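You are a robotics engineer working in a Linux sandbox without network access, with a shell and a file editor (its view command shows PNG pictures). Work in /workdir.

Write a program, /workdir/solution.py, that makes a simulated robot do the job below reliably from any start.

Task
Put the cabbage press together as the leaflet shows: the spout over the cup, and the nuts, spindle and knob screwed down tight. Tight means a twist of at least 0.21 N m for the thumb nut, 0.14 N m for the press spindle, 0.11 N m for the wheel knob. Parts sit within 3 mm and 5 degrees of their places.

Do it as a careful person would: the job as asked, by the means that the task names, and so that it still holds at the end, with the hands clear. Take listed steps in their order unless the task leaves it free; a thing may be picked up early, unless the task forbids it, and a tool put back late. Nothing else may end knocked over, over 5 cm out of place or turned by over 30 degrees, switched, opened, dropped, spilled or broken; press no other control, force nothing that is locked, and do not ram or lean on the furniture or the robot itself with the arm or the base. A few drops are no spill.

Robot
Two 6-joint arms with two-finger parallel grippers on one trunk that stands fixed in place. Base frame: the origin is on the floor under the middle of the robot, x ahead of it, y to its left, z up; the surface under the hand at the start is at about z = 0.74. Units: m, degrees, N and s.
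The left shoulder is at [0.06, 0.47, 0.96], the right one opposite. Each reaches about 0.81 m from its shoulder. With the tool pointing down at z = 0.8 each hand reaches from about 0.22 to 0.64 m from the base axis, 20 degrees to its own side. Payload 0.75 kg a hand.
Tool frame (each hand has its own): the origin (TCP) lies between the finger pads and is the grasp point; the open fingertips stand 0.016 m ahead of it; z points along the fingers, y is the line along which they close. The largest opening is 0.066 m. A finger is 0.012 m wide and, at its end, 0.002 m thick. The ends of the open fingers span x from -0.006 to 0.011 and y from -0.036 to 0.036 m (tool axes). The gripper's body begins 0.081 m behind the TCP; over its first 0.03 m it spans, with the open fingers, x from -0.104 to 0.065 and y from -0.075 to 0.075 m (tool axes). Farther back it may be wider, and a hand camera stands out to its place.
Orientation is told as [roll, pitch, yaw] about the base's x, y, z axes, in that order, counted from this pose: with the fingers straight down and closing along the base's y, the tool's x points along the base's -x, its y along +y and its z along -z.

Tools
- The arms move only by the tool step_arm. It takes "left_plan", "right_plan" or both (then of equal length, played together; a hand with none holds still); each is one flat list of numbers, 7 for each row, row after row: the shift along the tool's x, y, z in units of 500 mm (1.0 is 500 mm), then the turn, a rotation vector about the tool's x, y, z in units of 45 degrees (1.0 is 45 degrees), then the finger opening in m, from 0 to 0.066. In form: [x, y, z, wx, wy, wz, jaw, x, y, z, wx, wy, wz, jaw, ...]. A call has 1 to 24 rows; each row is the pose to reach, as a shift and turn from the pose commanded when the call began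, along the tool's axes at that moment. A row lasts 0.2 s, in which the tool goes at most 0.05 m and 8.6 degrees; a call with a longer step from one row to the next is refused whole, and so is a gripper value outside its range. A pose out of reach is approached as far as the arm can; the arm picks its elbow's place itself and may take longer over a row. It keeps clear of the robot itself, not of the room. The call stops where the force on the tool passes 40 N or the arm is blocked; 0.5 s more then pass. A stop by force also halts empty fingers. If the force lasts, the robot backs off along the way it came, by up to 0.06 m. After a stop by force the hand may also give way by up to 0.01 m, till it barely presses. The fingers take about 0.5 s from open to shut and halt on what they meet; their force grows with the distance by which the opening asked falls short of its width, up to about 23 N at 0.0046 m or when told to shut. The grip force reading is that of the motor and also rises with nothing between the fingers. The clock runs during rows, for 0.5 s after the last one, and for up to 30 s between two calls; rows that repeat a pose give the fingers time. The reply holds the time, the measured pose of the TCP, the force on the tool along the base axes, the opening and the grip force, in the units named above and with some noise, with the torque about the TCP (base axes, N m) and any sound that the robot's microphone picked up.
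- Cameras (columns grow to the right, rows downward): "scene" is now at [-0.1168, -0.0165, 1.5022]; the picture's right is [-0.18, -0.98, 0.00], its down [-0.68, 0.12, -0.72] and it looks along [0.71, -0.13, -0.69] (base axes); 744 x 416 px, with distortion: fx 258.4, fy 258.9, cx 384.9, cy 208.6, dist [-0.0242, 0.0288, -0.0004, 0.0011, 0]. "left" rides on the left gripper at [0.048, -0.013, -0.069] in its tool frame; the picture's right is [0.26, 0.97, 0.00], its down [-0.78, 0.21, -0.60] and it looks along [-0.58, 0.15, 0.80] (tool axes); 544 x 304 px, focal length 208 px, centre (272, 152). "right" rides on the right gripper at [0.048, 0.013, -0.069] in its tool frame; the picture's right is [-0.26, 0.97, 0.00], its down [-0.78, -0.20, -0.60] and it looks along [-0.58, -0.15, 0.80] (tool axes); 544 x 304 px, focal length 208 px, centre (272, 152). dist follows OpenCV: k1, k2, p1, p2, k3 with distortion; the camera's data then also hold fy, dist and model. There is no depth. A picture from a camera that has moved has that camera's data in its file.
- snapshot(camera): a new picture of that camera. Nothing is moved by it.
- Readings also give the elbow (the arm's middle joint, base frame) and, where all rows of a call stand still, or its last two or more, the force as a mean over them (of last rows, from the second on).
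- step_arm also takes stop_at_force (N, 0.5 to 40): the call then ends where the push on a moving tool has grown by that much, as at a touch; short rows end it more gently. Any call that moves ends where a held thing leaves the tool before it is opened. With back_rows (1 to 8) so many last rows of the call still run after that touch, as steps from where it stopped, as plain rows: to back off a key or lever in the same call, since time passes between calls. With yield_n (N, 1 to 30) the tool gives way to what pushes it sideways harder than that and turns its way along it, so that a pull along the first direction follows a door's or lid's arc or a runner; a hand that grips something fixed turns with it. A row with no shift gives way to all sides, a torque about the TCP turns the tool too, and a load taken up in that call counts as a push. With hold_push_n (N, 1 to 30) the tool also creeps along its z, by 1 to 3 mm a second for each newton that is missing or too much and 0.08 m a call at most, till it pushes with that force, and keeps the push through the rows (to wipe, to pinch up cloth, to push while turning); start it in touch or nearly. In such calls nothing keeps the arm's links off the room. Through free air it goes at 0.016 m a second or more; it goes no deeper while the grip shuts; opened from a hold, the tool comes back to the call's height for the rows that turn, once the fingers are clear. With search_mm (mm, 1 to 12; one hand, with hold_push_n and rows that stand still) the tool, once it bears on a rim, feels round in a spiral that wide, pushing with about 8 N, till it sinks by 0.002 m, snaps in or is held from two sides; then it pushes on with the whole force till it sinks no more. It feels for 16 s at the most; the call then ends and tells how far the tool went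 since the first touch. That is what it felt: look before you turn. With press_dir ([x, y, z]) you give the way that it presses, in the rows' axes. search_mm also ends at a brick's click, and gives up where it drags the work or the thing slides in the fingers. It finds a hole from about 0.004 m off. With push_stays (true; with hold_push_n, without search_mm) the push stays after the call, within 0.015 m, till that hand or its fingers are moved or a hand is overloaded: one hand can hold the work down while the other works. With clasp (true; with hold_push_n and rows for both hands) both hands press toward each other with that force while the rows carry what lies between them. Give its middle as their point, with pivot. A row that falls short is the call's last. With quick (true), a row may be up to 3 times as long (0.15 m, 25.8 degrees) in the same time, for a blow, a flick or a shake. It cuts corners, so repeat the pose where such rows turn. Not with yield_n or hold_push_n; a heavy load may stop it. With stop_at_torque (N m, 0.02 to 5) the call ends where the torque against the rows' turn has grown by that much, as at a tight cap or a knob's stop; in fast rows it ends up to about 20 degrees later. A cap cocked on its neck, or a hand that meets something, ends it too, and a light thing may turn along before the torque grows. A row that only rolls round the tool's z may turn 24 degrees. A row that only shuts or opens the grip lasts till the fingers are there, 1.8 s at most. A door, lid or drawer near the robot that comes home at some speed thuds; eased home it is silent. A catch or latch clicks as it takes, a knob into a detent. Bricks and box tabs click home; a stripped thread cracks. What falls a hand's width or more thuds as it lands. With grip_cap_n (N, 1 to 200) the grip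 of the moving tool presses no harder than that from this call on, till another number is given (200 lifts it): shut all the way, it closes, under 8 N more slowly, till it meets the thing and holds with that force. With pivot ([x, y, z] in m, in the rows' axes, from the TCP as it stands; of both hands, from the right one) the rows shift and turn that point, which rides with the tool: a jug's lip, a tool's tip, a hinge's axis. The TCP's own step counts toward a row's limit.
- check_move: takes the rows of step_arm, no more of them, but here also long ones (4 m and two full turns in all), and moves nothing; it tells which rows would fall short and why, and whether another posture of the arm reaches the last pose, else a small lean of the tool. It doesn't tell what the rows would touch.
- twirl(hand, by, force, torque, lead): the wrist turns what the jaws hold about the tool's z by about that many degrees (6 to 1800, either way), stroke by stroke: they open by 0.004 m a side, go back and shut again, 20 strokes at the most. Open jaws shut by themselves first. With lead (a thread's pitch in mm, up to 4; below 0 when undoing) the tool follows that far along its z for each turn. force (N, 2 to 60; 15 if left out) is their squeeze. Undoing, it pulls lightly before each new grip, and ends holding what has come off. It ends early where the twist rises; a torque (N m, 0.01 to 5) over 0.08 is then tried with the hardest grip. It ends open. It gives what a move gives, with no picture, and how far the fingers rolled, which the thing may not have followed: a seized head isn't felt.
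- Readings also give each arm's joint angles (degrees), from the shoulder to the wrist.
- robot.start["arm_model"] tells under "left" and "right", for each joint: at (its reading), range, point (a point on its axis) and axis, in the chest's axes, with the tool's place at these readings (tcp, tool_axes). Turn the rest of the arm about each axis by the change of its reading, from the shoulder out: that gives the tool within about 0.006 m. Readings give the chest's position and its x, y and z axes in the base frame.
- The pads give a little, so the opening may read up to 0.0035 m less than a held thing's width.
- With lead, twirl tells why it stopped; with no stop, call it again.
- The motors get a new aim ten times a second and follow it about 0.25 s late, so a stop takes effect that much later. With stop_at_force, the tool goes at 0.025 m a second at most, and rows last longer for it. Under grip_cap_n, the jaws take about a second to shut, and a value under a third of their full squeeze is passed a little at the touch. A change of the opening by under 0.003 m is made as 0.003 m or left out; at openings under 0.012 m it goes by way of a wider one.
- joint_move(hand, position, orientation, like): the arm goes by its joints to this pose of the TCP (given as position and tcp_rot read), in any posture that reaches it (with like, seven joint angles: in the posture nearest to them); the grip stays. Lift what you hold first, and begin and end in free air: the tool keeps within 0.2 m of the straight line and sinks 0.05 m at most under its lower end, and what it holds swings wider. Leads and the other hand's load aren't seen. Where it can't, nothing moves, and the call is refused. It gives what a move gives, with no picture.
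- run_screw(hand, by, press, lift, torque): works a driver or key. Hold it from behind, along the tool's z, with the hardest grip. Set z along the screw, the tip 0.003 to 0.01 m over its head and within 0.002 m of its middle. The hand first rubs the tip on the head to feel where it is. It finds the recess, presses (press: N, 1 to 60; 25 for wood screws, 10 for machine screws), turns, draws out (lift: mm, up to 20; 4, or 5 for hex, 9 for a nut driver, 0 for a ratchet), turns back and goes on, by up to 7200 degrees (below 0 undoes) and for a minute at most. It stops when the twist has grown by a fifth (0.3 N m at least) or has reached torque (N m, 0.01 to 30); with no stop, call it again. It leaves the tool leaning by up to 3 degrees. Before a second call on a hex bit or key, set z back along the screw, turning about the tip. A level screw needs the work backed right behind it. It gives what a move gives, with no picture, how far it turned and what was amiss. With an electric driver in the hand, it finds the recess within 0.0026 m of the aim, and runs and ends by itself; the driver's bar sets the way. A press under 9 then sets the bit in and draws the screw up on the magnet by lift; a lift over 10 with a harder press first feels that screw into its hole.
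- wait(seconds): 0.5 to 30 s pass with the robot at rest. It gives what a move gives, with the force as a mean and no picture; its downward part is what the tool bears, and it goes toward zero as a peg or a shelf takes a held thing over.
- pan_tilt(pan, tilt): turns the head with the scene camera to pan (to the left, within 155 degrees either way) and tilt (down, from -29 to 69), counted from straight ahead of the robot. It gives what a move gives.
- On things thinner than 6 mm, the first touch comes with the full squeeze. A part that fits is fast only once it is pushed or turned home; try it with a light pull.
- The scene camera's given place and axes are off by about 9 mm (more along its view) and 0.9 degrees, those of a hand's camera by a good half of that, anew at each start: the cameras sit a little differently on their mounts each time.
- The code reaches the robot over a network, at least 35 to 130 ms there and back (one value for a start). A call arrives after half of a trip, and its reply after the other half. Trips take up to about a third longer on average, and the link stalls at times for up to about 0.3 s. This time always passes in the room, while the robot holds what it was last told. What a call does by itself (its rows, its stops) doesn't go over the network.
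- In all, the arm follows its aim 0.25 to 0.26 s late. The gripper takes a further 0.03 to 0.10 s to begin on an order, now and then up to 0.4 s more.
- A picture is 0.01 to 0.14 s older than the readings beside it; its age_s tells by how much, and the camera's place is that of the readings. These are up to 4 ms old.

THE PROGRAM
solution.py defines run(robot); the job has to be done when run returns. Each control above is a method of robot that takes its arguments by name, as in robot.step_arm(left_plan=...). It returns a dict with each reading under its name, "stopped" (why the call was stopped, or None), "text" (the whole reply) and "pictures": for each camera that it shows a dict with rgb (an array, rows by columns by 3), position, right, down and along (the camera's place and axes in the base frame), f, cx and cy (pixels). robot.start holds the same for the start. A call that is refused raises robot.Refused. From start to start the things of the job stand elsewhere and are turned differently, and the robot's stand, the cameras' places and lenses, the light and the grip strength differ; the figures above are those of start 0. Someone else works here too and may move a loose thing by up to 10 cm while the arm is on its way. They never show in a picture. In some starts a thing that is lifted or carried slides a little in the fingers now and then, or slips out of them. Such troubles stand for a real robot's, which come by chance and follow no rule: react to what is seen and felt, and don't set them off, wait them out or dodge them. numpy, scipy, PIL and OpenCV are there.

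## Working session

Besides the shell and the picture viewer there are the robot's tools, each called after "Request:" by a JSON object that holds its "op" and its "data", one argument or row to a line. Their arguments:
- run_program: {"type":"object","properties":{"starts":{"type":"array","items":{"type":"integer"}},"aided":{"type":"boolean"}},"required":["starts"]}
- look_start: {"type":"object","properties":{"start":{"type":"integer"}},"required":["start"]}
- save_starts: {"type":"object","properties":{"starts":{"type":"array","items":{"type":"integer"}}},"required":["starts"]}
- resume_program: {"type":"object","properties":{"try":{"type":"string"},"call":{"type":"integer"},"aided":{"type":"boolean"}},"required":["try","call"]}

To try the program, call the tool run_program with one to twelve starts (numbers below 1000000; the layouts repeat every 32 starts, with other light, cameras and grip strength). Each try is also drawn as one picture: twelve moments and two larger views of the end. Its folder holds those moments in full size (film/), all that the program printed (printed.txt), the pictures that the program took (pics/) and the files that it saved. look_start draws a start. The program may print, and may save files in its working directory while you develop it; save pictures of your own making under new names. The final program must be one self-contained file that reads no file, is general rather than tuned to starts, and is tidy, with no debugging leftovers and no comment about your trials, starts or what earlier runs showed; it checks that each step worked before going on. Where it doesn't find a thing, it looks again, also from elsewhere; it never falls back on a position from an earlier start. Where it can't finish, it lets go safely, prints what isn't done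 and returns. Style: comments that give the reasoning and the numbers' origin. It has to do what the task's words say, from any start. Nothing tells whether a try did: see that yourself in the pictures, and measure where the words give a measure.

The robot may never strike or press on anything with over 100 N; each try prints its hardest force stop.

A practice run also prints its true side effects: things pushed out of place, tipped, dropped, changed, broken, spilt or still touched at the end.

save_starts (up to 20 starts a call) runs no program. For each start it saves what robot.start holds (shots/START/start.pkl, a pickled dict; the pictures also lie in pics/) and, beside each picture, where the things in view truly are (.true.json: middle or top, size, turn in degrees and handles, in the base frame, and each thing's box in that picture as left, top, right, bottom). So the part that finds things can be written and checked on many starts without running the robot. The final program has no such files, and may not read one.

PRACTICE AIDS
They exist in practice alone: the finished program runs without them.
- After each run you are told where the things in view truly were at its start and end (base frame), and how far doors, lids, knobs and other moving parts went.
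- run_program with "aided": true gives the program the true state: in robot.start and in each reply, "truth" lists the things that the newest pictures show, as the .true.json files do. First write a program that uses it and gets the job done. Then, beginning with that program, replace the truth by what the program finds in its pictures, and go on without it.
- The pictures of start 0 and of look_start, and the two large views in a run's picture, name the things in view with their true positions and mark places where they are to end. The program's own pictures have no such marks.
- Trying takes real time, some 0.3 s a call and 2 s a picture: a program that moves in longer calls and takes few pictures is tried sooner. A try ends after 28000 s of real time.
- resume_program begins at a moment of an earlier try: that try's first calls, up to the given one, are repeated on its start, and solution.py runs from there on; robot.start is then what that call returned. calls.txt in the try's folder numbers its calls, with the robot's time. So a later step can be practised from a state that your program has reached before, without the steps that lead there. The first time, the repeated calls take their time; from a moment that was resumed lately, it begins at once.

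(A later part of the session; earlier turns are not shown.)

Request:
{"op": "run_program", "data": {
  "starts": [184,185,186,187,188,189,190,191,206,208,210,196],
  "aided": true
}}

```text
start 184: the program ran to its end; ended at 349 s after 121 calls; force stops 0; side effects: none; picture: runs/058_start184/film.png
truly, at the start (base frame, m): juice cup middle [0.392, -0.142, 0.753], turned -36.0 degrees; juice pan middle [0.382, 0.288, 0.755], turned -54.0 degrees; slatted press basket middle [0.568, 0.285, 0.771], turned 16.0 degrees; press plunger middle [0.29, -0.107, 0.772], turned -106.0 degrees; column sleeve middle [0.585, -0.133, 0.812], turned -87.0 degrees; column sleeve middle [0.587, -0.188, 0.812], turned -87.0 degrees; cross beam middle [0.493, -0.193, 0.748], turned -96.0 degrees; hand wheel middle [0.365, -0.247, 0.747], turned -93.0 degrees; thumb nut middle [0.296, 0.133, 0.747], turned 112.0 degrees; thumb nut middle [0.306, 0.004, 0.747], turned 37.0 degrees; press spindle middle [0.311, -0.222, 0.781], turned 6.0 degrees; wheel knob middle [0.422, 0.486, 0.751], turned 111.0 degrees; press base middle [0.469, 0.06, 0.823], turned -90.0 degrees; peg board middle [0.588, -0.193, 0.758], turned -87.0 degrees; press leaflet middle [0.768, 0.093, 0.873], turned -90.0 degrees
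truly, at the end (base frame, m): juice cup middle [0.392, -0.142, 0.753], turned -36.0 degrees; juice pan middle [0.382, 0.288, 0.755], turned -54.0 degrees; slatted press basket middle [0.568, 0.285, 0.771], turned 16.0 degrees; press plunger middle [0.29, -0.107, 0.772], turned -106.0 degrees; column sleeve middle [0.585, -0.133, 0.812], turned -87.0 degrees; column sleeve middle [0.587, -0.188, 0.812], turned -87.0 degrees; cross beam middle [0.493, -0.193, 0.748], turned -96.0 degrees; hand wheel middle [0.365, -0.247, 0.747], turned -93.0 degrees; thumb nut middle [0.296, 0.133, 0.747], turned 112.0 degrees; thumb nut middle [0.306, 0.004, 0.747], turned 37.0 degrees; press spindle middle [0.311, -0.222, 0.781], turned 6.0 degrees; peg board middle [0.588, -0.193, 0.758], turned -87.0 degrees; press base middle [0.469, 0.06, 0.823], turned -90.0 degrees; press leaflet middle [0.768, 0.093, 0.873], turned -90.0 degrees

start 185: the program ran to its end; ended at 162 s after 65 calls; force stops 0; side effects: none; picture: runs/058_start185/film.png
truly, at the start (base frame, m): juice cup middle [0.35, 0.362, 0.753], turned 48.0 degrees; juice pan middle [0.379, 0.176, 0.755], turned -70.0 degrees; slatted press basket middle [0.545, 0.159, 0.771], turned -170.0 degrees; press plunger middle [0.309, -0.217, 0.772], turned 56.0 degrees; column sleeve middle [0.534, -0.193, 0.812], turned -81.0 degrees; column sleeve middle [0.543, -0.247, 0.812], turned -81.0 degrees; cross beam middle [0.431, -0.302, 0.748], turned -74.0 degrees; hand wheel middle [0.307, -0.403, 0.747], turned 107.0 degrees; thumb nut middle [0.337, 0.057, 0.747], turned 142.0 degrees; thumb nut middle [0.278, -0.125, 0.747], turned -19.0 degrees; press spindle middle [0.631, -0.335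, 0.754], turned 73.0 degrees; wheel knob middle [0.584, 0.312, 0.751], turned -115.0 degrees; press base middle [0.469, -0.04, 0.823], turned -90.0 degrees; peg board middle [0.543, -0.252, 0.758], turned -81.0 degrees; press leaflet middle [0.75, 0.065, 0.873], turned -90.0 degrees
truly, at the end (base frame, m): juice cup middle [0.35, 0.362, 0.753], turned 48.0 degrees; juice pan middle [0.379, 0.176, 0.755], turned -70.0 degrees; slatted press basket middle [0.545, 0.159, 0.771], turned -170.0 degrees; press plunger middle [0.309, -0.217, 0.772], turned 56.0 degrees; column sleeve middle [0.534, -0.193, 0.812], turned -81.0 degrees; column sleeve middle [0.543, -0.247, 0.812], turned -81.0 degrees; cross beam middle [0.431, -0.302, 0.748], turned -74.0 degrees; hand wheel middle [0.307, -0.403, 0.747], turned 107.0 degrees; thumb nut middle [0.337, 0.057, 0.747], turned 142.0 degrees; thumb nut middle [0.278, -0.125, 0.747], turned -19.0 degrees; press spindle middle [0.631, -0.335, 0.754], turned 73.0 degrees; wheel knob middle [0.584, 0.312, 0.751], turned -115.0 degrees; purple pot lid middle [0.397, 0.505, 0.755], turned -90.0 degrees; peg board middle [0.543, -0.252, 0.758], turned -81.0 degrees; blue pot lid middle [0.31, 0.555, 0.755], turned -90.0 degrees; yellow dip pot middle [0.485, 0.505, 0.762], turned -90.0 degrees

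start 186: the program ran to its end; ended at 211 s after 69 calls; force stops 0; side effects: none; picture: runs/058_start186/film.png
truly, at the start (base frame, m): juice cup middle [0.328, 0.13, 0.753], turned -43.0 degrees; juice pan middle [0.352, 0.292, 0.755], turned -65.0 degrees; slatted press basket middle [0.521, 0.284, 0.771], turned 94.0 degrees; press plunger middle [0.326, -0.115, 0.772], turned -24.0 degrees; column sleeve middle [0.581, -0.088, 0.812], turned -83.0 degrees; column sleeve middle [0.588, -0.143, 0.812], turned -83.0 degrees; cross beam middle [0.481, -0.172, 0.748], turned -83.0 degrees; hand wheel middle [0.347, -0.24, 0.747], turned -85.0 degrees; thumb nut middle [0.322, 0.04, 0.747], turned -134.0 degrees; thumb nut middle [0.261, -0.226, 0.747], turned -136.0 degrees; press spindle middle [0.529, -0.159, 0.76], turned 13.0 degrees; wheel knob middle [0.448, 0.418, 0.751], turned 91.0 degrees; press base middle [0.469, 0.06, 0.823], turned -90.0 degrees; peg board middle [0.589, -0.148, 0.758], turned -83.0 degrees
truly, at the end (base frame, m): juice cup middle [0.328, 0.13, 0.753], turned -43.0 degrees; juice pan middle [0.352, 0.292, 0.755], turned -65.0 degrees; slatted press basket middle [0.521, 0.284, 0.771], turned 94.0 degrees; press plunger middle [0.326, -0.115, 0.772], turned -24.0 degrees; column sleeve middle [0.581, -0.088, 0.812], turned -83.0 degrees; column sleeve middle [0.588, -0.143, 0.812], turned -83.0 degrees; cross beam middle [0.481, -0.172, 0.748], turned -83.0 degrees; hand wheel middle [0.347, -0.24, 0.747], turned -85.0 degrees; thumb nut middle [0.322, 0.04, 0.747], turned -134.0 degrees; thumb nut middle [0.261, -0.226, 0.747], turned -136.0 degrees; press spindle middle [0.529, -0.159, 0.76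], turned 13.0 degrees; wheel knob middle [0.448, 0.418, 0.751], turned 91.0 degrees; peg board middle [0.589, -0.148, 0.758], turned -83.0 degrees; press base middle [0.469, 0.06, 0.823], turned -90.0 degrees; red dip pot middle [0.57, 0.52, 0.762], turned -90.0 degrees; purple pot lid middle [0.397, 0.605, 0.755], turned -90.0 degrees

start 187: the program ran to its end; ended at 155 s after 63 calls; force stops 0; side effects: none; picture: runs/058_start187/film.png
truly, at the start (base frame, m): juice cup middle [0.368, 0.052, 0.753], turned -96.0 degrees; juice pan middle [0.401, 0.211, 0.755], turned -65.0 degrees; slatted press basket middle [0.469, 0.377, 0.771], turned -66.0 degrees; press plunger middle [0.374, -0.167, 0.772], turned -96.0 degrees; column sleeve middle [0.658, -0.181, 0.812], turned -100.0 degrees; column sleeve middle [0.648, -0.235, 0.812], turned -100.0 degrees; cross beam middle [0.533, -0.241, 0.748], turned 101.0 degrees; hand wheel middle [0.416, -0.293, 0.747], turned 99.0 degrees; thumb nut middle [0.382, -0.046, 0.747], turned -144.0 degrees; thumb nut middle [0.321, -0.064, 0.747], turned 143.0 degrees; press spindle middle [0.643, -0.041, 0.754], turned -86.0 degrees; wheel knob middle [0.635, 0.33, 0.751], turned -83.0 degrees; press base middle [0.519, 0.01, 0.823], turned -90.0 degrees; peg board middle [0.647, -0.24, 0.758], turned -100.0 degrees
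truly, at the end (base frame, m): juice cup middle [0.368, 0.052, 0.753], turned -96.0 degrees; juice pan middle [0.401, 0.211, 0.755], turned -65.0 degrees; slatted press basket middle [0.469, 0.377, 0.771], turned -66.0 degrees; press plunger middle [0.374, -0.167, 0.772], turned -96.0 degrees; column sleeve middle [0.658, -0.181, 0.812], turned -100.0 degrees; column sleeve middle [0.648, -0.235, 0.812], turned -100.0 degrees; cross beam middle [0.533, -0.241, 0.748], turned 101.0 degrees; hand wheel middle [0.416, -0.293, 0.747], turned 99.0 degrees; thumb nut middle [0.382, -0.046, 0.747], turned -144.0 degrees; thumb nut middle [0.321, -0.064, 0.747], turned 143.0 degrees; press spindle middle [0.643, -0.041, 0.754], turned -86.0 degrees; wheel knob middle [0.635, 0.33, 0.751], turned -83.0 degrees; peg board middle [0.647, -0.24, 0.758], turned -100.0 degrees; press base middle [0.519, 0.01, 0.823], turned -90.0 degrees; press leaflet middle [0.825, -0.022, 0.873], turned -89.0 degrees; purple pot lid middle [0.447, 0.555, 0.755], turned -90.0 degrees

start 188: the program ran to its end; ended at 156 s after 66 calls; force stops 0; side effects: none; picture: runs/058_start188/film.png
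truly, at the start (base frame, m): juice cup middle [0.336, 0.173, 0.753], turned -108.0 degrees; juice pan middle [0.401, 0.311, 0.755], turned -65.0 degrees; slatted press basket middle [0.605, 0.352, 0.771], turned -137.0 degrees; press plunger middle [0.36, -0.068, 0.772], turned -28.0 degrees; column sleeve middle [0.601, -0.059, 0.812], turned -69.0 degrees; column sleeve middle [0.621, -0.11, 0.812], turned -69.0 degrees; cross beam middle [0.464, -0.144, 0.748], turned -87.0 degrees; hand wheel middle [0.357, -0.196, 0.747], turned -104.0 degrees; thumb nut middle [0.323, 0.043, 0.747], turned -75.0 degrees; thumb nut middle [0.353, 0.105, 0.747], turned -79.0 degrees; press spindle middle [0.664, -0.256, 0.754], turned -155.0 degrees; wheel knob middle [0.492, 0.437, 0.751], turned -31.0 degrees; press base middle [0.519, 0.11, 0.823], turned -90.0 degrees; peg board middle [0.622, -0.115, 0.758], turned -69.0 degrees
truly, at the end (base frame, m): juice cup middle [0.336, 0.173, 0.753], turned -108.0 degrees; juice pan middle [0.401, 0.311, 0.755], turned -65.0 degrees; slatted press basket middle [0.605, 0.352, 0.771], turned -137.0 degrees; press plunger middle [0.36, -0.068, 0.772], turned -28.0 degrees; column sleeve middle [0.601, -0.059, 0.812], turned -69.0 degrees; column sleeve middle [0.621, -0.11, 0.812], turned -69.0 degrees; cross beam middle [0.464, -0.144, 0.748], turned -87.0 degrees; hand wheel middle [0.357, -0.196, 0.747], turned -104.0 degrees; thumb nut middle [0.323, 0.043, 0.747], turned -75.0 degrees; thumb nut middle [0.353, 0.105, 0.747], turned -79.0 degrees; press spindle middle [0.664, -0.256, 0.754], turned -155.0 degrees; wheel knob middle [0.492, 0.437, 0.751], turned -31.0 degrees; peg board middle [0.622, -0.115, 0.758],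 turned -69.0 degrees; press base middle [0.519, 0.11, 0.823], turned -90.0 degrees; press leaflet middle [0.813, 0.073, 0.873], turned -90.0 degrees

start 189: the program ran to its end; ended at 212 s after 88 calls; force stops 0; side effects: none; picture: runs/058_start189/film.png
truly, at the start (base frame, m): juice cup middle [0.717, 0.338, 0.753], turned 179.0 degrees; juice pan middle [0.541, 0.465, 0.755], turned -115.0 degrees; slatted press basket middle [0.598, 0.306, 0.771], turned 5.0 degrees; press plunger middle [0.375, -0.012, 0.772], turned -19.0 degrees; column sleeve middle [0.679, -0.071, 0.812], turned -97.0 degrees; column sleeve middle [0.672, -0.125, 0.812], turned -97.0 degrees; cross beam middle [0.54, -0.128, 0.748], turned -95.0 degrees; hand wheel middle [0.428, -0.163, 0.747], turned 39.0 degrees; thumb nut middle [0.475, -0.046, 0.747], turned -144.0 degrees; thumb nut middle [0.383, 0.1, 0.747], turned 115.0 degrees; press spindle middle [0.589, -0.161, 0.753], turned -153.0 degrees; wheel knob middle [0.403, 0.173, 0.751], turned 71.0 degrees; press base middle [0.569, 0.11, 0.823], turned -90.0 degrees
truly, at the end (base frame, m): juice cup middle [0.717, 0.338, 0.753], turned 179.0 degrees; juice pan middle [0.541, 0.465, 0.755], turned -115.0 degrees; slatted press basket middle [0.598, 0.306, 0.771], turned 5.0 degrees; press plunger middle [0.375, -0.012, 0.772], turned -19.0 degrees; column sleeve middle [0.679, -0.071, 0.812], turned -97.0 degrees; column sleeve middle [0.672, -0.125, 0.812], turned -97.0 degrees; cross beam middle [0.54, -0.128, 0.748], turned -95.0 degrees; hand wheel middle [0.428, -0.163, 0.747], turned 39.0 degrees; thumb nut middle [0.475, -0.046, 0.747], turned -144.0 degrees; thumb nut middle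 [0.383, 0.1, 0.747], turned 115.0 degrees; wheel knob middle [0.403, 0.173, 0.751], turned 71.0 degrees; peg board middle [0.672, -0.13, 0.758], turned -97.0 degrees; press leaflet middle [0.867, 0.207, 0.873], turned -91.0 degrees; red dip pot middle [0.67, 0.57, 0.762], turned -90.0 degrees; press base middle [0.569, 0.11, 0.823], turned -90.0 degrees; purple dip pot middle [0.67, 0.655, 0.762], turned -90.0 degrees

start 190: the program ran to its end; ended at 307 s after 108 calls; force stops 0; side effects: none; picture: runs/058_start190/film.png
truly, at the start (base frame, m): juice cup middle [0.379, 0.221, 0.753], turned 145.0 degrees; juice pan middle [0.358, 0.4, 0.755], turned 174.0 degrees; slatted press basket middle [0.66, 0.42, 0.771], turned 70.0 degrees; press plunger middle [0.365, -0.032, 0.772], turned -164.0 degrees; column sleeve middle [0.583, -0.069, 0.812], turned -63.0 degrees; column sleeve middle [0.608, -0.117, 0.812], turned -63.0 degrees; cross beam middle [0.488, -0.121, 0.748], turned -91.0 degrees; hand wheel middle [0.339, -0.201, 0.747], turned -154.0 degrees; thumb nut middle [0.542, 0.268, 0.747], turned 117.0 degrees; thumb nut middle [0.333, 0.128, 0.747], turned -36.0 degrees; press spindle middle [0.432, -0.124, 0.754], turned -144.0 degrees; wheel knob middle [0.538, 0.327, 0.751], turned -155.0 degrees; press base middle [0.519, 0.11, 0.823], turned -90.0 degrees; peg board middle [0.611, -0.122, 0.758], turned -63.0 degrees
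truly, at the end (base frame, m): juice cup middle [0.379, 0.221, 0.753], turned 145.0 degrees; juice pan middle [0.358, 0.4, 0.755], turned 174.0 degrees; slatted press basket middle [0.66, 0.42, 0.771], turned 70.0 degrees; press plunger middle [0.365, -0.032, 0.772], turned -164.0 degrees; column sleeve middle [0.583, -0.069, 0.812], turned -63.0 degrees; column sleeve middle [0.608, -0.117, 0.812], turned -63.0 degrees; cross beam middle [0.488, -0.121, 0.748], turned -91.0 degrees; hand wheel middle [0.339, -0.201, 0.747], turned -154.0 degrees; thumb nut middle [0.542, 0.268, 0.747], turned 117.0 degrees; thumb nut middle [0.333, 0.128, 0.747], turned -36.0 degrees; press spindle middle [0.432, -0.124, 0.754], turned -144.0 degrees; wheel knob middle [0.538, 0.327, 0.751], turned -155.0 degrees; peg board middle [0.611, -0.122, 0.758], turned -63.0 degrees; purple pot lid middle [0.447, 0.655, 0.755], turned -90.0 degrees; press base middle [0.519, 0.11, 0.823], turned -90.0 degrees; blue pot lid middle [0.36, 0.705, 0.755], turned -90.0 degrees

start 191: the program ran to its end; ended at 182 s after 70 calls; force stops 0; side effects: none; picture: runs/058_start191/film.png
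truly, at the start (base frame, m): juice cup middle [0.301, 0.143, 0.753], turned -177.0 degrees; juice pan middle [0.355, 0.268, 0.755], turned 7.0 degrees; slatted press basket middle [0.619, 0.363, 0.771], turned 158.0 degrees; press plunger middle [0.305, -0.128, 0.772], turned -94.0 degrees; column sleeve middle [0.574, -0.162, 0.812], turned -92.0 degrees; column sleeve middle [0.573, -0.217, 0.812], turned -92.0 degrees; cross beam middle [0.466, -0.251, 0.748], turned 68.0 degrees; hand wheel middle [0.346, -0.303, 0.747], turned -90.0 degrees; thumb nut middle [0.301, -0.001, 0.747], turned -114.0 degrees; thumb nut middle [0.324, -0.21, 0.747], turned -174.0 degrees; press spindle middle [0.353, -0.275, 0.759], turned 44.0 degrees; wheel knob middle [0.564, 0.193, 0.751], turned -69.0 degrees; press base middle [0.469, 0.01, 0.823], turned -90.0 degrees; peg board middle [0.573, -0.222, 0.758], turned -92.0 degrees; press leaflet middle [0.741, 0.037, 0.873], turned -90.0 degrees
truly, at the end (base frame, m): juice cup middle [0.301, 0.143, 0.753], turned -177.0 degrees; juice pan middle [0.355, 0.268, 0.755], turned 7.0 degrees; slatted press basket middle [0.619, 0.363, 0.771], turned 158.0 degrees; press plunger middle [0.305, -0.128, 0.772], turned -94.0 degrees; column sleeve middle [0.574, -0.162, 0.812], turned -92.0 degrees; column sleeve middle [0.573, -0.217, 0.812], turned -92.0 degrees; cross beam middle [0.466, -0.251, 0.748], turned 68.0 degrees; hand wheel middle [0.346, -0.303, 0.747], turned -90.0 degrees; thumb nut middle [0.301, -0.001, 0.747], turned -114.0 degrees; thumb nut middle [0.324, -0.21, 0.747], turned -174.0 degrees; press spindle middle [0.353, -0.275, 0.759], turned 44.0 degrees; wheel knob middle [0.564, 0.193, 0.751], turned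 -69.0 degrees; red dip pot middle [0.57, 0.47, 0.762], turned -90.0 degrees; press base middle [0.469, 0.01, 0.823], turned -90.0 degrees; press leaflet middle [0.741, 0.037, 0.873], turned -90.0 degrees; peg board middle [0.573, -0.222, 0.758], turned -92.0 degrees

start 206: the program ran to its end; ended at 192 s after 70 calls; force stops 0; side effects: none; picture: runs/058_start206/film.png
truly, at the start (base frame, m): juice cup middle [0.313, 0.199, 0.753], turned -102.0 degrees; juice pan middle [0.356, 0.321, 0.755], turned 3.0 degrees; slatted press basket middle [0.558, 0.307, 0.771], turned 52.0 degrees; press plunger middle [0.319, -0.117, 0.772], turned -30.0 degrees; column sleeve middle [0.578, -0.108, 0.812], turned -91.0 degrees; column sleeve middle [0.576, -0.163, 0.812], turned -91.0 degrees; cross beam middle [0.512, -0.173, 0.748], turned -89.0 degrees; hand wheel middle [0.387, -0.245, 0.747], turned -101.0 degrees; thumb nut middle [0.295, -0.222, 0.747], turned 55.0 degrees; thumb nut middle [0.263, 0.019, 0.747], turned 86.0 degrees; press spindle middle [0.372, -0.263, 0.761], turned 30.0 degrees; wheel knob middle [0.483, 0.418, 0.751], turned -54.0 degrees; press base middle [0.469, 0.06, 0.823], turned -90.0 degrees
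truly, at the end (base frame, m): juice cup middle [0.313, 0.199, 0.753], turned -102.0 degrees; juice pan middle [0.356, 0.321, 0.755], turned 3.0 degrees; slatted press basket middle [0.558, 0.307, 0.771], turned 52.0 degrees; press plunger middle [0.319, -0.117, 0.772], turned -30.0 degrees; column sleeve middle [0.578, -0.108, 0.812], turned -91.0 degrees; column sleeve middle [0.576, -0.163, 0.812], turned -91.0 degrees; cross beam middle [0.512, -0.173, 0.748], turned -89.0 degrees; hand wheel middle [0.387, -0.245, 0.747], turned -101.0 degrees; thumb nut middle [0.295, -0.222, 0.747], turned 55.0 degrees; thumb nut middle [0.263, 0.019, 0.747], turned 86.0 degrees; press spindle middle [0.372, -0.263, 0.761], turned 30.0 degrees; wheel knob middle [0.483, 0.418, 0.751], turned -54.0 degrees; press base middle [0.469, 0.06, 0.823], turned -90.0 degrees; peg board middle [0.576, -0.168, 0.758], turned -91.0 degrees

start 208: the program ran to its end; ended at 193 s after 76 calls; force stops 0; side effects: none; picture: runs/058_start208/film.png
truly, at the start (base frame, m): juice cup middle [0.328, 0.093, 0.753], turned -81.0 degrees; juice pan middle [0.382, 0.231, 0.755], turned -106.0 degrees; slatted press basket middle [0.561, 0.264, 0.771], turned -9.0 degrees; press plunger middle [0.352, -0.192, 0.772], turned -92.0 degrees; column sleeve middle [0.587, -0.193, 0.812], turned -84.0 degrees; column sleeve middle [0.593, -0.247, 0.812], turned -84.0 degrees; cross beam middle [0.448, -0.245, 0.748], turned -86.0 degrees; hand wheel middle [0.321, -0.309, 0.747], turned 11.0 degrees; thumb nut middle [0.272, -0.064, 0.747], turned -3.0 degrees; thumb nut middle [0.51, -0.164, 0.747], turned 22.0 degrees; press spindle middle [0.337, -0.065, 0.753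], turned 163.0 degrees; wheel knob middle [0.333, 0.365, 0.751], turned -98.0 degrees; press base middle [0.469, 0.01, 0.823], turned -90.0 degrees; peg board middle [0.593, -0.252, 0.758], turned -84.0 degrees; press leaflet middle [0.737, 0.075, 0.873], turned -90.0 degrees
truly, at the end (base frame, m): juice cup middle [0.328, 0.093, 0.753], turned -81.0 degrees; juice pan middle [0.382, 0.231, 0.755], turned -106.0 degrees; slatted press basket middle [0.561, 0.264, 0.771], turned -9.0 degrees; press plunger middle [0.352, -0.192, 0.772], turned -92.0 degrees; column sleeve middle [0.587, -0.193, 0.812], turned -84.0 degrees; column sleeve middle [0.593, -0.247, 0.812], turned -84.0 degrees; cross beam middle [0.448, -0.245, 0.748], turned -86.0 degrees; hand wheel middle [0.321, -0.309, 0.747], turned 11.0 degrees; thumb nut middle [0.272, -0.064, 0.747], turned -3.0 degrees; thumb nut middle [0.51, -0.164, 0.747], turned 22.0 degrees; press spindle middle [0.337, -0.065, 0.753], turned 163.0 degrees; wheel knob middle [0.333, 0.365, 0.751], turned -98.0 degrees; press base middle [0.469, 0.01, 0.823], turned -90.0 degrees; red dip pot middle [0.57, 0.47, 0.762], turned -90.0 degrees; purple pot lid middle [0.397, 0.555, 0.755], turned -90.0 degrees; yellow dip pot middle [0.485, 0.555, 0.762], turned -90.0 degrees

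start 210: the program ran to its end; ended at 199 s after 79 calls; force stops 0; side effects: none; picture: runs/058_start210/film.png
truly, at the start (base frame, m): juice cup middle [0.384, 0.304, 0.753], turned -72.0 degrees; juice pan middle [0.407, 0.535, 0.755], turned -137.0 degrees; slatted press basket middle [0.594, 0.37, 0.771], turned 31.0 degrees; press plunger middle [0.391, -0.021, 0.772], turned -97.0 degrees; column sleeve middle [0.612, -0.01, 0.812], turned -101.0 degrees; column sleeve middle [0.601, -0.064, 0.812], turned -101.0 degrees; cross beam middle [0.489, -0.083, 0.748], turned -82.0 degrees; hand wheel middle [0.352, -0.156, 0.747], turned -4.0 degrees; thumb nut middle [0.338, 0.189, 0.747], turned 9.0 degrees; thumb nut middle [0.308, -0.012, 0.747], turned -68.0 degrees; press spindle middle [0.366, -0.142, 0.758], turned 11.0 degrees; wheel knob middle [0.634, 0.503, 0.751], turned 44.0 degrees; press base middle [0.519, 0.16, 0.823], turned -90.0 degrees; peg board middle [0.6, -0.069, 0.758], turned -101.0 degrees
truly, at the end (base frame, m): juice cup middle [0.384, 0.304, 0.753], turned -72.0 degrees; juice pan middle [0.407, 0.535, 0.755], turned -137.0 degrees; slatted press basket middle [0.594, 0.37, 0.771], turned 31.0 degrees; press plunger middle [0.391, -0.021, 0.772], turned -97.0 degrees; column sleeve middle [0.612, -0.01, 0.812], turned -101.0 degrees; column sleeve middle [0.601, -0.064, 0.812], turned -101.0 degrees; cross beam middle [0.489, -0.083, 0.748], turned -82.0 degrees; hand wheel middle [0.352, -0.156, 0.747], turned -4.0 degrees; thumb nut middle [0.338, 0.189, 0.747], turned 9.0 degrees; thumb nut middle [0.308, -0.012, 0.747], turned -68.0 degrees; press spindle middle [0.366, -0.142, 0.758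], turned 11.0 degrees; wheel knob middle [0.634, 0.503, 0.751], turned 44.0 degrees; purple pot lid middle [0.447, 0.705, 0.755], turned -90.0 degrees; red dip pot middle [0.62, 0.62, 0.762], turned -90.0 degrees; yellow dip pot middle [0.535, 0.705, 0.762], turned -90.0 degrees; blue pot lid middle [0.36, 0.755, 0.755], turned -90.0 degrees

start 196: the program ran to its end; ended at 182 s after 78 calls; force stops 0; side effects: none; picture: runs/058_start196/film.png
truly, at the start (base frame, m): juice cup middle [0.296, 0.054, 0.753], turned -116.0 degrees; juice pan middle [0.354, 0.288, 0.755], turned -68.0 degrees; slatted press basket middle [0.582, 0.32, 0.771], turned -174.0 degrees; press plunger middle [0.356, -0.138, 0.772], turned -10.0 degrees; column sleeve middle [0.535, -0.154, 0.812], turned -68.0 degrees; column sleeve middle [0.556, -0.205, 0.812], turned -68.0 degrees; cross beam middle [0.46, -0.195, 0.748], turned -91.0 degrees; hand wheel middle [0.335, -0.252, 0.747], turned -91.0 degrees; thumb nut middle [0.309, -0.013, 0.747], turned 164.0 degrees; thumb nut middle [0.271, -0.129, 0.747], turned 134.0 degrees; press spindle middle [0.338, -0.222, 0.759], turned 123.0 degrees; wheel knob middle [0.327, 0.422, 0.751], turned 62.0 degrees; press base middle [0.469, 0.06, 0.823], turned -90.0 degrees; press leaflet middle [0.73, 0.004, 0.873], turned -90.0 degrees; peg board middle [0.558, -0.209, 0.758], turned -68.0 degrees
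truly, at the end (base frame, m): juice cup middle [0.296, 0.054, 0.753], turned -116.0 degrees; juice pan middle [0.354, 0.288, 0.755], turned -68.0 degrees; slatted press basket middle [0.582, 0.32, 0.771], turned -174.0 degrees; press plunger middle [0.356, -0.138, 0.772], turned -10.0 degrees; column sleeve middle [0.535, -0.154, 0.812], turned -68.0 degrees; column sleeve middle [0.556, -0.205, 0.812], turned -68.0 degrees; cross beam middle [0.46, -0.195, 0.748], turned -91.0 degrees; hand wheel middle [0.335, -0.252, 0.747], turned -91.0 degrees; thumb nut middle [0.309, -0.013, 0.747], turned 164.0 degrees; thumb nut middle [0.271, -0.129, 0.747], turned 134.0 degrees; press spindle middle [0.338, -0.222, 0.759], turned 123.0 degrees; wheel knob middle [0.327, 0.422, 0.751], turned 62.0 degrees; red dip pot middle [0.57, 0.52, 0.762], turned -90.0 degrees; purple dip pot middle [0.57, 0.605, 0.762], turned -90.0 degrees; yellow dip pot middle [0.485, 0.605, 0.762], turned -90.0 degrees; press base middle [0.469, 0.06, 0.823], turned -90.0 degrees
```

```bash
cd /workdir/dev; export OMP_NUM_THREADS=1 OPENBLAS_NUM_THREADS=1; python3 sum.py 058 2>&1 | head -120; ls layouts; wc -l ../src/*.py
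```

```text
184/24 front -0.26 spindle:231mm@(0.293,0.009) lean 148 | S349  t 349.0
185/25 front -0.26 | S162  t 161.7
186/26 front -0.26 | S211  t 211.3
187/27 front -0.26 | S155  t 155.3
188/28 front -0.26 board:10mm@(0.618,-0.125) lean 0 spindle:13mm@(0.656,-0.267) lean 90 sleeve left:10mm@(0.598,-0.068) lean 0 sleeve right:10mm@(0.617,-0.119) lean 0 basket:9mm@(0.606,0.343) lean 0 beam:9mm@(0.459,-0.151) lean 0 wheel:8mm@(0.351,-0.202) lean 0 | S156  t 156.2
189/29 front -0.25 | S212  t 212.3
190/30 front -0.26 base:12mm@(0.514,0.121) lean 0 board:13mm@(0.613,-0.109) lean 0 basket:19mm@(0.649,0.434) lean 0 beam:10mm@(0.489,-0.112) lean 0 cup:10mm@(0.372,0.228) lean 0 knob:15mm@(0.529,0.338) lean 0 nut left:13mm@(0.534,0.279) lean 0 sleeve left:13mm@(0.584,-0.056) lean 0 sleeve right:13mm@(0.610,-0.105) lean 0 | S307  t 307.1
191/31 front -0.27 base:9mm@(0.460,0.012) lean 0 basket:8mm@(0.612,0.367) lean 0 pan:16mm@(0.346,0.281) lean 0 cup:9mm@(0.293,0.147) lean 0 knob:8mm@(0.556,0.196) lean 0 | S182  t 181.6
196/4 front -0.26 | S182  t 181.6
206/14 front -0.26 | S192  t 191.8
208/16 front -0.26 base:10mm@(0.460,0.007) lean 0 board:11mm@(0.583,-0.256) lean 0 sleeve left:10mm@(0.578,-0.197) lean 0 sleeve right:11mm@(0.583,-0.252) lean 0 spindle:10mm@(0.327,-0.068) lean 80 wheel:11mm@(0.310,-0.311) lean 0 beam:10mm@(0.438,-0.249) lean 0 plunger:10mm@(0.342,-0.194) lean 0 nut left:9mm@(0.263,-0.066) lean 0 nut right:10mm@(0.500,-0.168) lean 0 | S193  t 193.3
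210/18 front -0.26 | S199  t 199.3
0.pkl
1.pkl
10.pkl
11.pkl
12.pkl
13.pkl
14.pkl
15.pkl
16.pkl
17.pkl
18.pkl
19.pkl
2.pkl
20.pkl
21.pkl
22.pkl
23.pkl
3.pkl
4.pkl
5.pkl
6.pkl
7.pkl
8.pkl
9.pkl
   216 ../src/a_geometry.py
    84 ../src/b_chain.py
   206 ../src/c_pictures.py
   107 ../src/d_shapes.py
   178 ../src/e_world.py
   107 ../src/f_sight.py
   162 ../src/g2_plans.py
   330 ../src/g3_bench.py
    64 ../src/g_room.py
   265 ../src/h_arms.py
    92 ../src/i_eyes.py
   234 ../src/j_skills.py
   125 ../src/k_screws.py
   404 ../src/m_search.py
   185 ../src/n_job.py
  2759 total
```

```bash
cd /workdir/runs/058_start184; ls; grep -n -E "SURE|REFUTED|TROUBLE|SURVEYED|spindle" log.txt | cut -c1-220 | head -80
```

```text
calls.txt
film
film.png
lag.pkl
layout.pkl
log.txt
pics
printed.txt
solution.py
w
85:LEADS [] {'wheel', 'sleeve right', 'spindle', 'sleeve left', 'nut left', 'nut right', 'pan', 'plunger', 'basket', 'beam', 'board', 'cup', 'knob'} []
86:LEADS [] {'wheel', 'sleeve right', 'spindle', 'sleeve left', 'nut left', 'nut right', 'pan', 'plunger', 'basket', 'beam', 'board', 'cup', 'knob'} []
87:LEADS [('board', 0.24, 0.25, -0.04), ('board', 0.22, 0.65, 0.29), ('basket', 0.59, 0.57, 0.28), ('basket', 0.12, 0.51, -0.15), ('pan', 0.57, 0.39, 0.29), ('pan', 0.28, 0.71, 0.15), ('beam', 0.33, 0.49, -0.19), ('beam'
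95:LEADS [('board', 0.22, 0.65, 0.29), ('beam', 0.33, 0.49, -0.19), ('beam', 0.17, 0.5, -0.11), ('plunger', 0.19, 0.29, -0.1), ('plunger', 0.17, 0.62, 0.31), ('wheel', 0.38, 0.36, -0.24), ('wheel', 0.13, 0.61, 0.52), ('c
101:   SURE basket 0.79 172
103:LEADS [('beam', 0.33, 0.49, -0.19), ('beam', 0.17, 0.5, -0.11), ('plunger', 0.19, 0.29, -0.1), ('plunger', 0.17, 0.62, 0.31), ('wheel', 0.38, 0.36, -0.24), ('wheel', 0.13, 0.61, 0.52), ('cup', 0.45, 0.41, 0.47), ('cu
111:LEADS [('plunger', 0.19, 0.29, -0.1), ('plunger', 0.17, 0.62, 0.31), ('wheel', 0.38, 0.36, -0.24), ('wheel', 0.13, 0.61, 0.52), ('cup', 0.45, 0.41, 0.47), ('cup', 0.45, 0.39, -0.14), ('knob', 0.69, 0.42, 0.48), ('spi
119:   SURE beam 0.81 119
122:        prove spindle: q=0.47 d=0.47 c=0.13 n=45 ev=6 [ 0.334 -0.228  0.751] -153 lean 72 x 0.42 askew 
123:LEADS [('wheel', 0.38, 0.36, -0.24), ('wheel', 0.13, 0.61, 0.52), ('cup', 0.45, 0.41, 0.47), ('cup', 0.45, 0.39, -0.14), ('knob', 0.69, 0.42, 0.48), ('spindle', 0.21, 0.35, -0.27), ('spindle', 0.19, 0.3, -0.19), ('sp
132:   SURE plunger 0.59 82
135:LEADS [('knob', 0.69, 0.42, 0.48), ('spindle', 0.21, 0.35, -0.27), ('spindle', 0.19, 0.3, -0.19), ('spindle', 0.17, 0.33, -0.28), ('nut left', 0.12, 0.62, 0.26), ('nut right', 0.12, 0.62, 0.26), ('board', 0.24, 0.53,
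147:LEADS [('spindle', 0.21, 0.35, -0.27), ('spindle', 0.19, 0.3, -0.19), ('spindle', 0.17, 0.33, -0.28), ('nut left', 0.12, 0.62, 0.26), ('nut right', 0.12, 0.62, 0.26), ('board', 0.24, 0.53, 0.3)] {'sleeve right', 'spi
159:        prove spindle: q=0.49 d=0.49 c=0.42 n=72 ev=-1 [ 0.322 -0.217  0.759] -119 lean 63 x 0.46 askew 
160:        prove spindle: q=0.42 d=0.42 c=0.21 n=61 ev=-14 [ 0.307 -0.235  0.753] 40 lean 82 x 0.4 askew 
163:        prove spindle: q=0.40 d=0.40 c=0.22 n=62 ev=-15 [ 0.307 -0.235  0.753] 39 lean 83 x 0.38 askew 
166:        prove spindle: q=0.46 d=0.46 c=0.22 n=68 ev=-12 [ 0.307 -0.235  0.753] 40 lean 83 x 0.43 askew 
169:LEADS [('spindle', 0.19, 0.3, -0.19), ('spindle', 0.17, 0.33, -0.28), ('nut left', 0.12, 0.62, 0.26), ('nut right', 0.12, 0.62, 0.26), ('board', 0.24, 0.53, 0.3)] {'sleeve right', 'spindle', 'sleeve left', 'nut left'
181:        prove spindle: q=0.48 d=0.48 c=0.26 n=66 ev=10 [ 0.327 -0.225  0.762] 180 lean 57 x 0.43 askew 
182:        prove spindle: q=0.40 d=0.40 c=0.53 n=77 ev=-1 [ 0.312 -0.226  0.754] 0 lean 81 x 0.34 askew 
183:        prove spindle: q=0.40 d=0.40 c=0.52 n=78 ev=-1 [ 0.312 -0.226  0.754] 2 lean 81 x 0.33 askew 
184:        prove spindle: q=0.48 d=0.48 c=0.24 n=67 ev=10 [ 0.327 -0.225  0.762] -179 lean 57 x 0.44 askew 
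185:LEADS [('nut left', 0.12, 0.62, 0.26), ('nut right', 0.12, 0.62, 0.26), ('board', 0.24, 0.53, 0.3)] {'sleeve right', 'spindle', 'sleeve left', 'nut left', 'nut right', 'board'} ['pan', 'wheel', 'cup', 'knob']
197:LEADS [('nut right', 0.12, 0.62, 0.26), ('board', 0.24, 0.53, 0.3), ('spindle', 0.24, 0.43, 0.3), ('spindle', 0.23, 0.44, 0.27), ('spindle', 0.22, 0.42, 0.32)] {'sleeve right', 'spindle', 'sleeve left', 'nut left', '
206:   SURE cup 0.75 29
211:   SURE wheel 0.78 64
212:        prove spindle: q=0.48 d=0.48 c=0.54 n=28 ev=2 [ 0.258 -0.338  0.752] 178 lean 83 x 0.25 askew 
213:        prove spindle: q=0.52 d=0.45 c=0.28 n=34 ev=1 [ 0.614 -0.226  0.755] 178 lean 85 x 0.2 askew 
214:        prove spindle: q=0.51 d=0.51 c=0.30 n=32 ev=3 [ 0.611 -0.275  0.753] -179 lean 85 x 0.38 askew 
215:        prove spindle: q=0.50 d=0.50 c=0.28 n=35 ev=4 [ 0.603 -0.237  0.753] 58 lean 85 x 0.34 askew 
216:        prove spindle: q=0.66 d=0.66 c=0.19 n=38 ev=10 [ 0.598 -0.111  0.753] -1 lean 80 x 0.64 askew 
217:        prove spindle: q=0.69 d=0.69 c=0.18 n=39 ev=12 [ 0.579 -0.114  0.753] -159 lean 84 x 0.62 askew 
218:        prove spindle: q=0.58 d=0.58 c=0.20 n=39 ev=4 [ 0.614 -0.117  0.753] 159 lean 83 x 0.52 askew 
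219:        WAYS spindle [(83, 0.76, 0), (92, 0.58, -7)] 
220:LEADS [('board', 0.24, 0.53, 0.3), ('nut left', 0.38, 0.25, -0.36), ('nut left', 0.24, 0.61, -0.25), ('nut right', 0.38, 0.25, -0.36), ('nut right', 0.24, 0.61, -0.25)] {'sleeve right', 'sleeve left', 'nut left', 'nu
231:        WAYS spindle [(85, 0.65, 0), (91, 0.54, -16)] 
232:        fit spindle: ok  q=0.58 n=40 sur=1 step=[-0.9 -2.2 -0.7 -0.  -0.7 -0.4]
238:LEADS [('nut left', 0.38, 0.25, -0.36), ('nut left', 0.24, 0.61, -0.25), ('nut right', 0.38, 0.25, -0.36), ('nut right', 0.24, 0.61, -0.25), ('board', 0.49, 0.59, -0.19), ('board', 0.45, 0.59, -0.19)] {'sleeve right'
249:        WAYS spindle [(82, 0.28, 0), (107, 0.41, -10)] 
250:        fit spindle: NO  q=0.24 n=39 sur=6 step=[-0.3 -2.8 -1.3  1.2 -2.4  4.8]
254:LEADS [('nut right', 0.38, 0.25, -0.36)] {'sleeve right', 'sleeve left', 'nut left', 'nut right'} ['pan', 'knob', 'spindle', 'board']
266:        WAYS spindle [(87, 0.15, 0), (99, 0.33, -6)] 
267:        fit spindle: NO  q=0.15 n=29 sur=0 step=[-0.1  1.6  0.7  0.1 -0.2  0.9]
273:LEADS [('nut left', 0.45, 0.32, -0.18), ('nut right', 0.45, 0.32, -0.18)] {'sleeve right', 'sleeve left', 'nut left', 'nut right'} ['pan', 'knob', 'spindle', 'board']
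285:        fit spindle: out of sight
288:LEADS [('nut right', 0.45, 0.32, -0.18)] {'sleeve right', 'sleeve left', 'nut right'} ['pan', 'knob', 'spindle', 'board', 'nut left']
300:        WAYS spindle [(79, 0.27, 0), (104, 0.33, -2)] 
301:        fit spindle: NO  q=0.29 n=29 sur=5 step=[-0.1 -3.6 -2.1  0.4 -1.   4. ]
307:LEADS [] {'sleeve right'} ['pan', 'knob', 'spindle', 'board', 'nut left', 'sleeve left', 'nut right']
315:   SURE pan 0.62 272
320:        WAYS spindle [(83, 0.38, 0), (94, 0.33, -4)] 
321:        fit spindle: ok  q=0.39 n=26 sur=0 step=[-0.1 -0.2 -0.3 -0.1  0.3  0.1]
325:   SURE nut right 0.78 28
327:   SURE sleeve left 1.17 35
329:LEADS [] set() ['knob', 'spindle', 'board', 'nut left', 'sleeve right']
339:   SURE knob 0.85 49
342:        fit spindle: out of sight
348:LEADS [] set() ['spindle', 'board', 'nut left', 'sleeve right']
360:        WAYS spindle [(86, 0.1, 0), (93, 0.39, 0)] SWITCH
361:        fit spindle: ok  q=0.41 n=55 sur=0 step=[-0.2  0.2  0.2 -0.3 -0.4 -0.5]
367:   SURE sleeve right 0.86 87
368:LEADS [] set() ['spindle', 'board', 'nut left']
375:   SURE board 0.82 147
382:        WAYS spindle [(90, 0.19, -5), (82, 0.18, 0)] SWITCH
383:        fit spindle: NO  q=0.20 n=62 sur=0 step=[ 0.1 -0.7  0.1 -0.4  0.9  0.4]
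389:LEADS [] set() ['spindle', 'nut left']
401:        WAYS spindle [(79, 0.19, 0), (92, 0.29, -13)] 
402:        fit spindle: NO  q=0.17 n=53 sur=3 step=[ 0.9 -1.2  0.4  1.6  2.3  2.8]
408:   REFUTED spindle
409:        prove spindle: q=0.44 d=0.41 c=0.03 n=54 ev=7 [ 0.66  -0.005  0.76 ] 120 lean 79 x 0.16 askew 
410:LEADS [('spindle', 0.24, 0.43, 0.3), ('spindle', 0.23, 0.44, 0.27), ('spindle', 0.22, 0.42, 0.32), ('spindle', 0.3, 0.59, 0.0), ('spindle', 0.28, 0.54, 0.19), ('spindle', 0.26, 0.6, -0.02)] {'spindle'} ['nut left']
427:LEADS [('spindle', 0.23, 0.44, 0.27), ('spindle', 0.22, 0.42, 0.32), ('spindle', 0.3, 0.59, 0.0), ('spindle', 0.28, 0.54, 0.19), ('spindle', 0.26, 0.6, -0.02)] {'spindle'} ['nut left']
441:   SURE nut left 0.73 37
445:LEADS [('spindle', 0.22, 0.42, 0.32), ('spindle', 0.3, 0.59, 0.0), ('spindle', 0.28, 0.54, 0.19), ('spindle', 0.26, 0.6, -0.02), ('spindle', 0.32, 0.37, 0.24), ('spindle', 0.29, 0.35, 0.25), ('spindle', 0.29, 0.44, 0
462:LEADS [('spindle', 0.3, 0.59, 0.0), ('spindle', 0.28, 0.54, 0.19), ('spindle', 0.26, 0.6, -0.02), ('spindle', 0.32, 0.37, 0.24), ('spindle', 0.29, 0.35, 0.25), ('spindle', 0.29, 0.44, 0.33), ('spindle', 0.23, 0.56, 0
480:LEADS [('spindle', 0.28, 0.54, 0.19), ('spindle', 0.26, 0.6, -0.02), ('spindle', 0.32, 0.37, 0.24), ('spindle', 0.29, 0.35, 0.25), ('spindle', 0.29, 0.44, 0.33), ('spindle', 0.23, 0.56, 0.35)] {'spindle'} []
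497:        prove spindle: q=0.53 d=0.53 c=0.14 n=41 ev=7 [0.306 0.136 0.762] -38 lean 48 x 0.45 askew 
498:        prove spindle: q=0.62 d=0.62 c=0.16 n=41 ev=12 [0.306 0.13  0.762] 37 lean 51 x 0.57 askew 
499:        prove spindle: q=0.66 d=0.66 c=0.17 n=40 ev=14 [0.307 0.134 0.764] -17 lean 52 x 0.58 askew 
500:        WAYS spindle [(50, 0.63, -7), (135, 0.7, 0)] SWITCH
```

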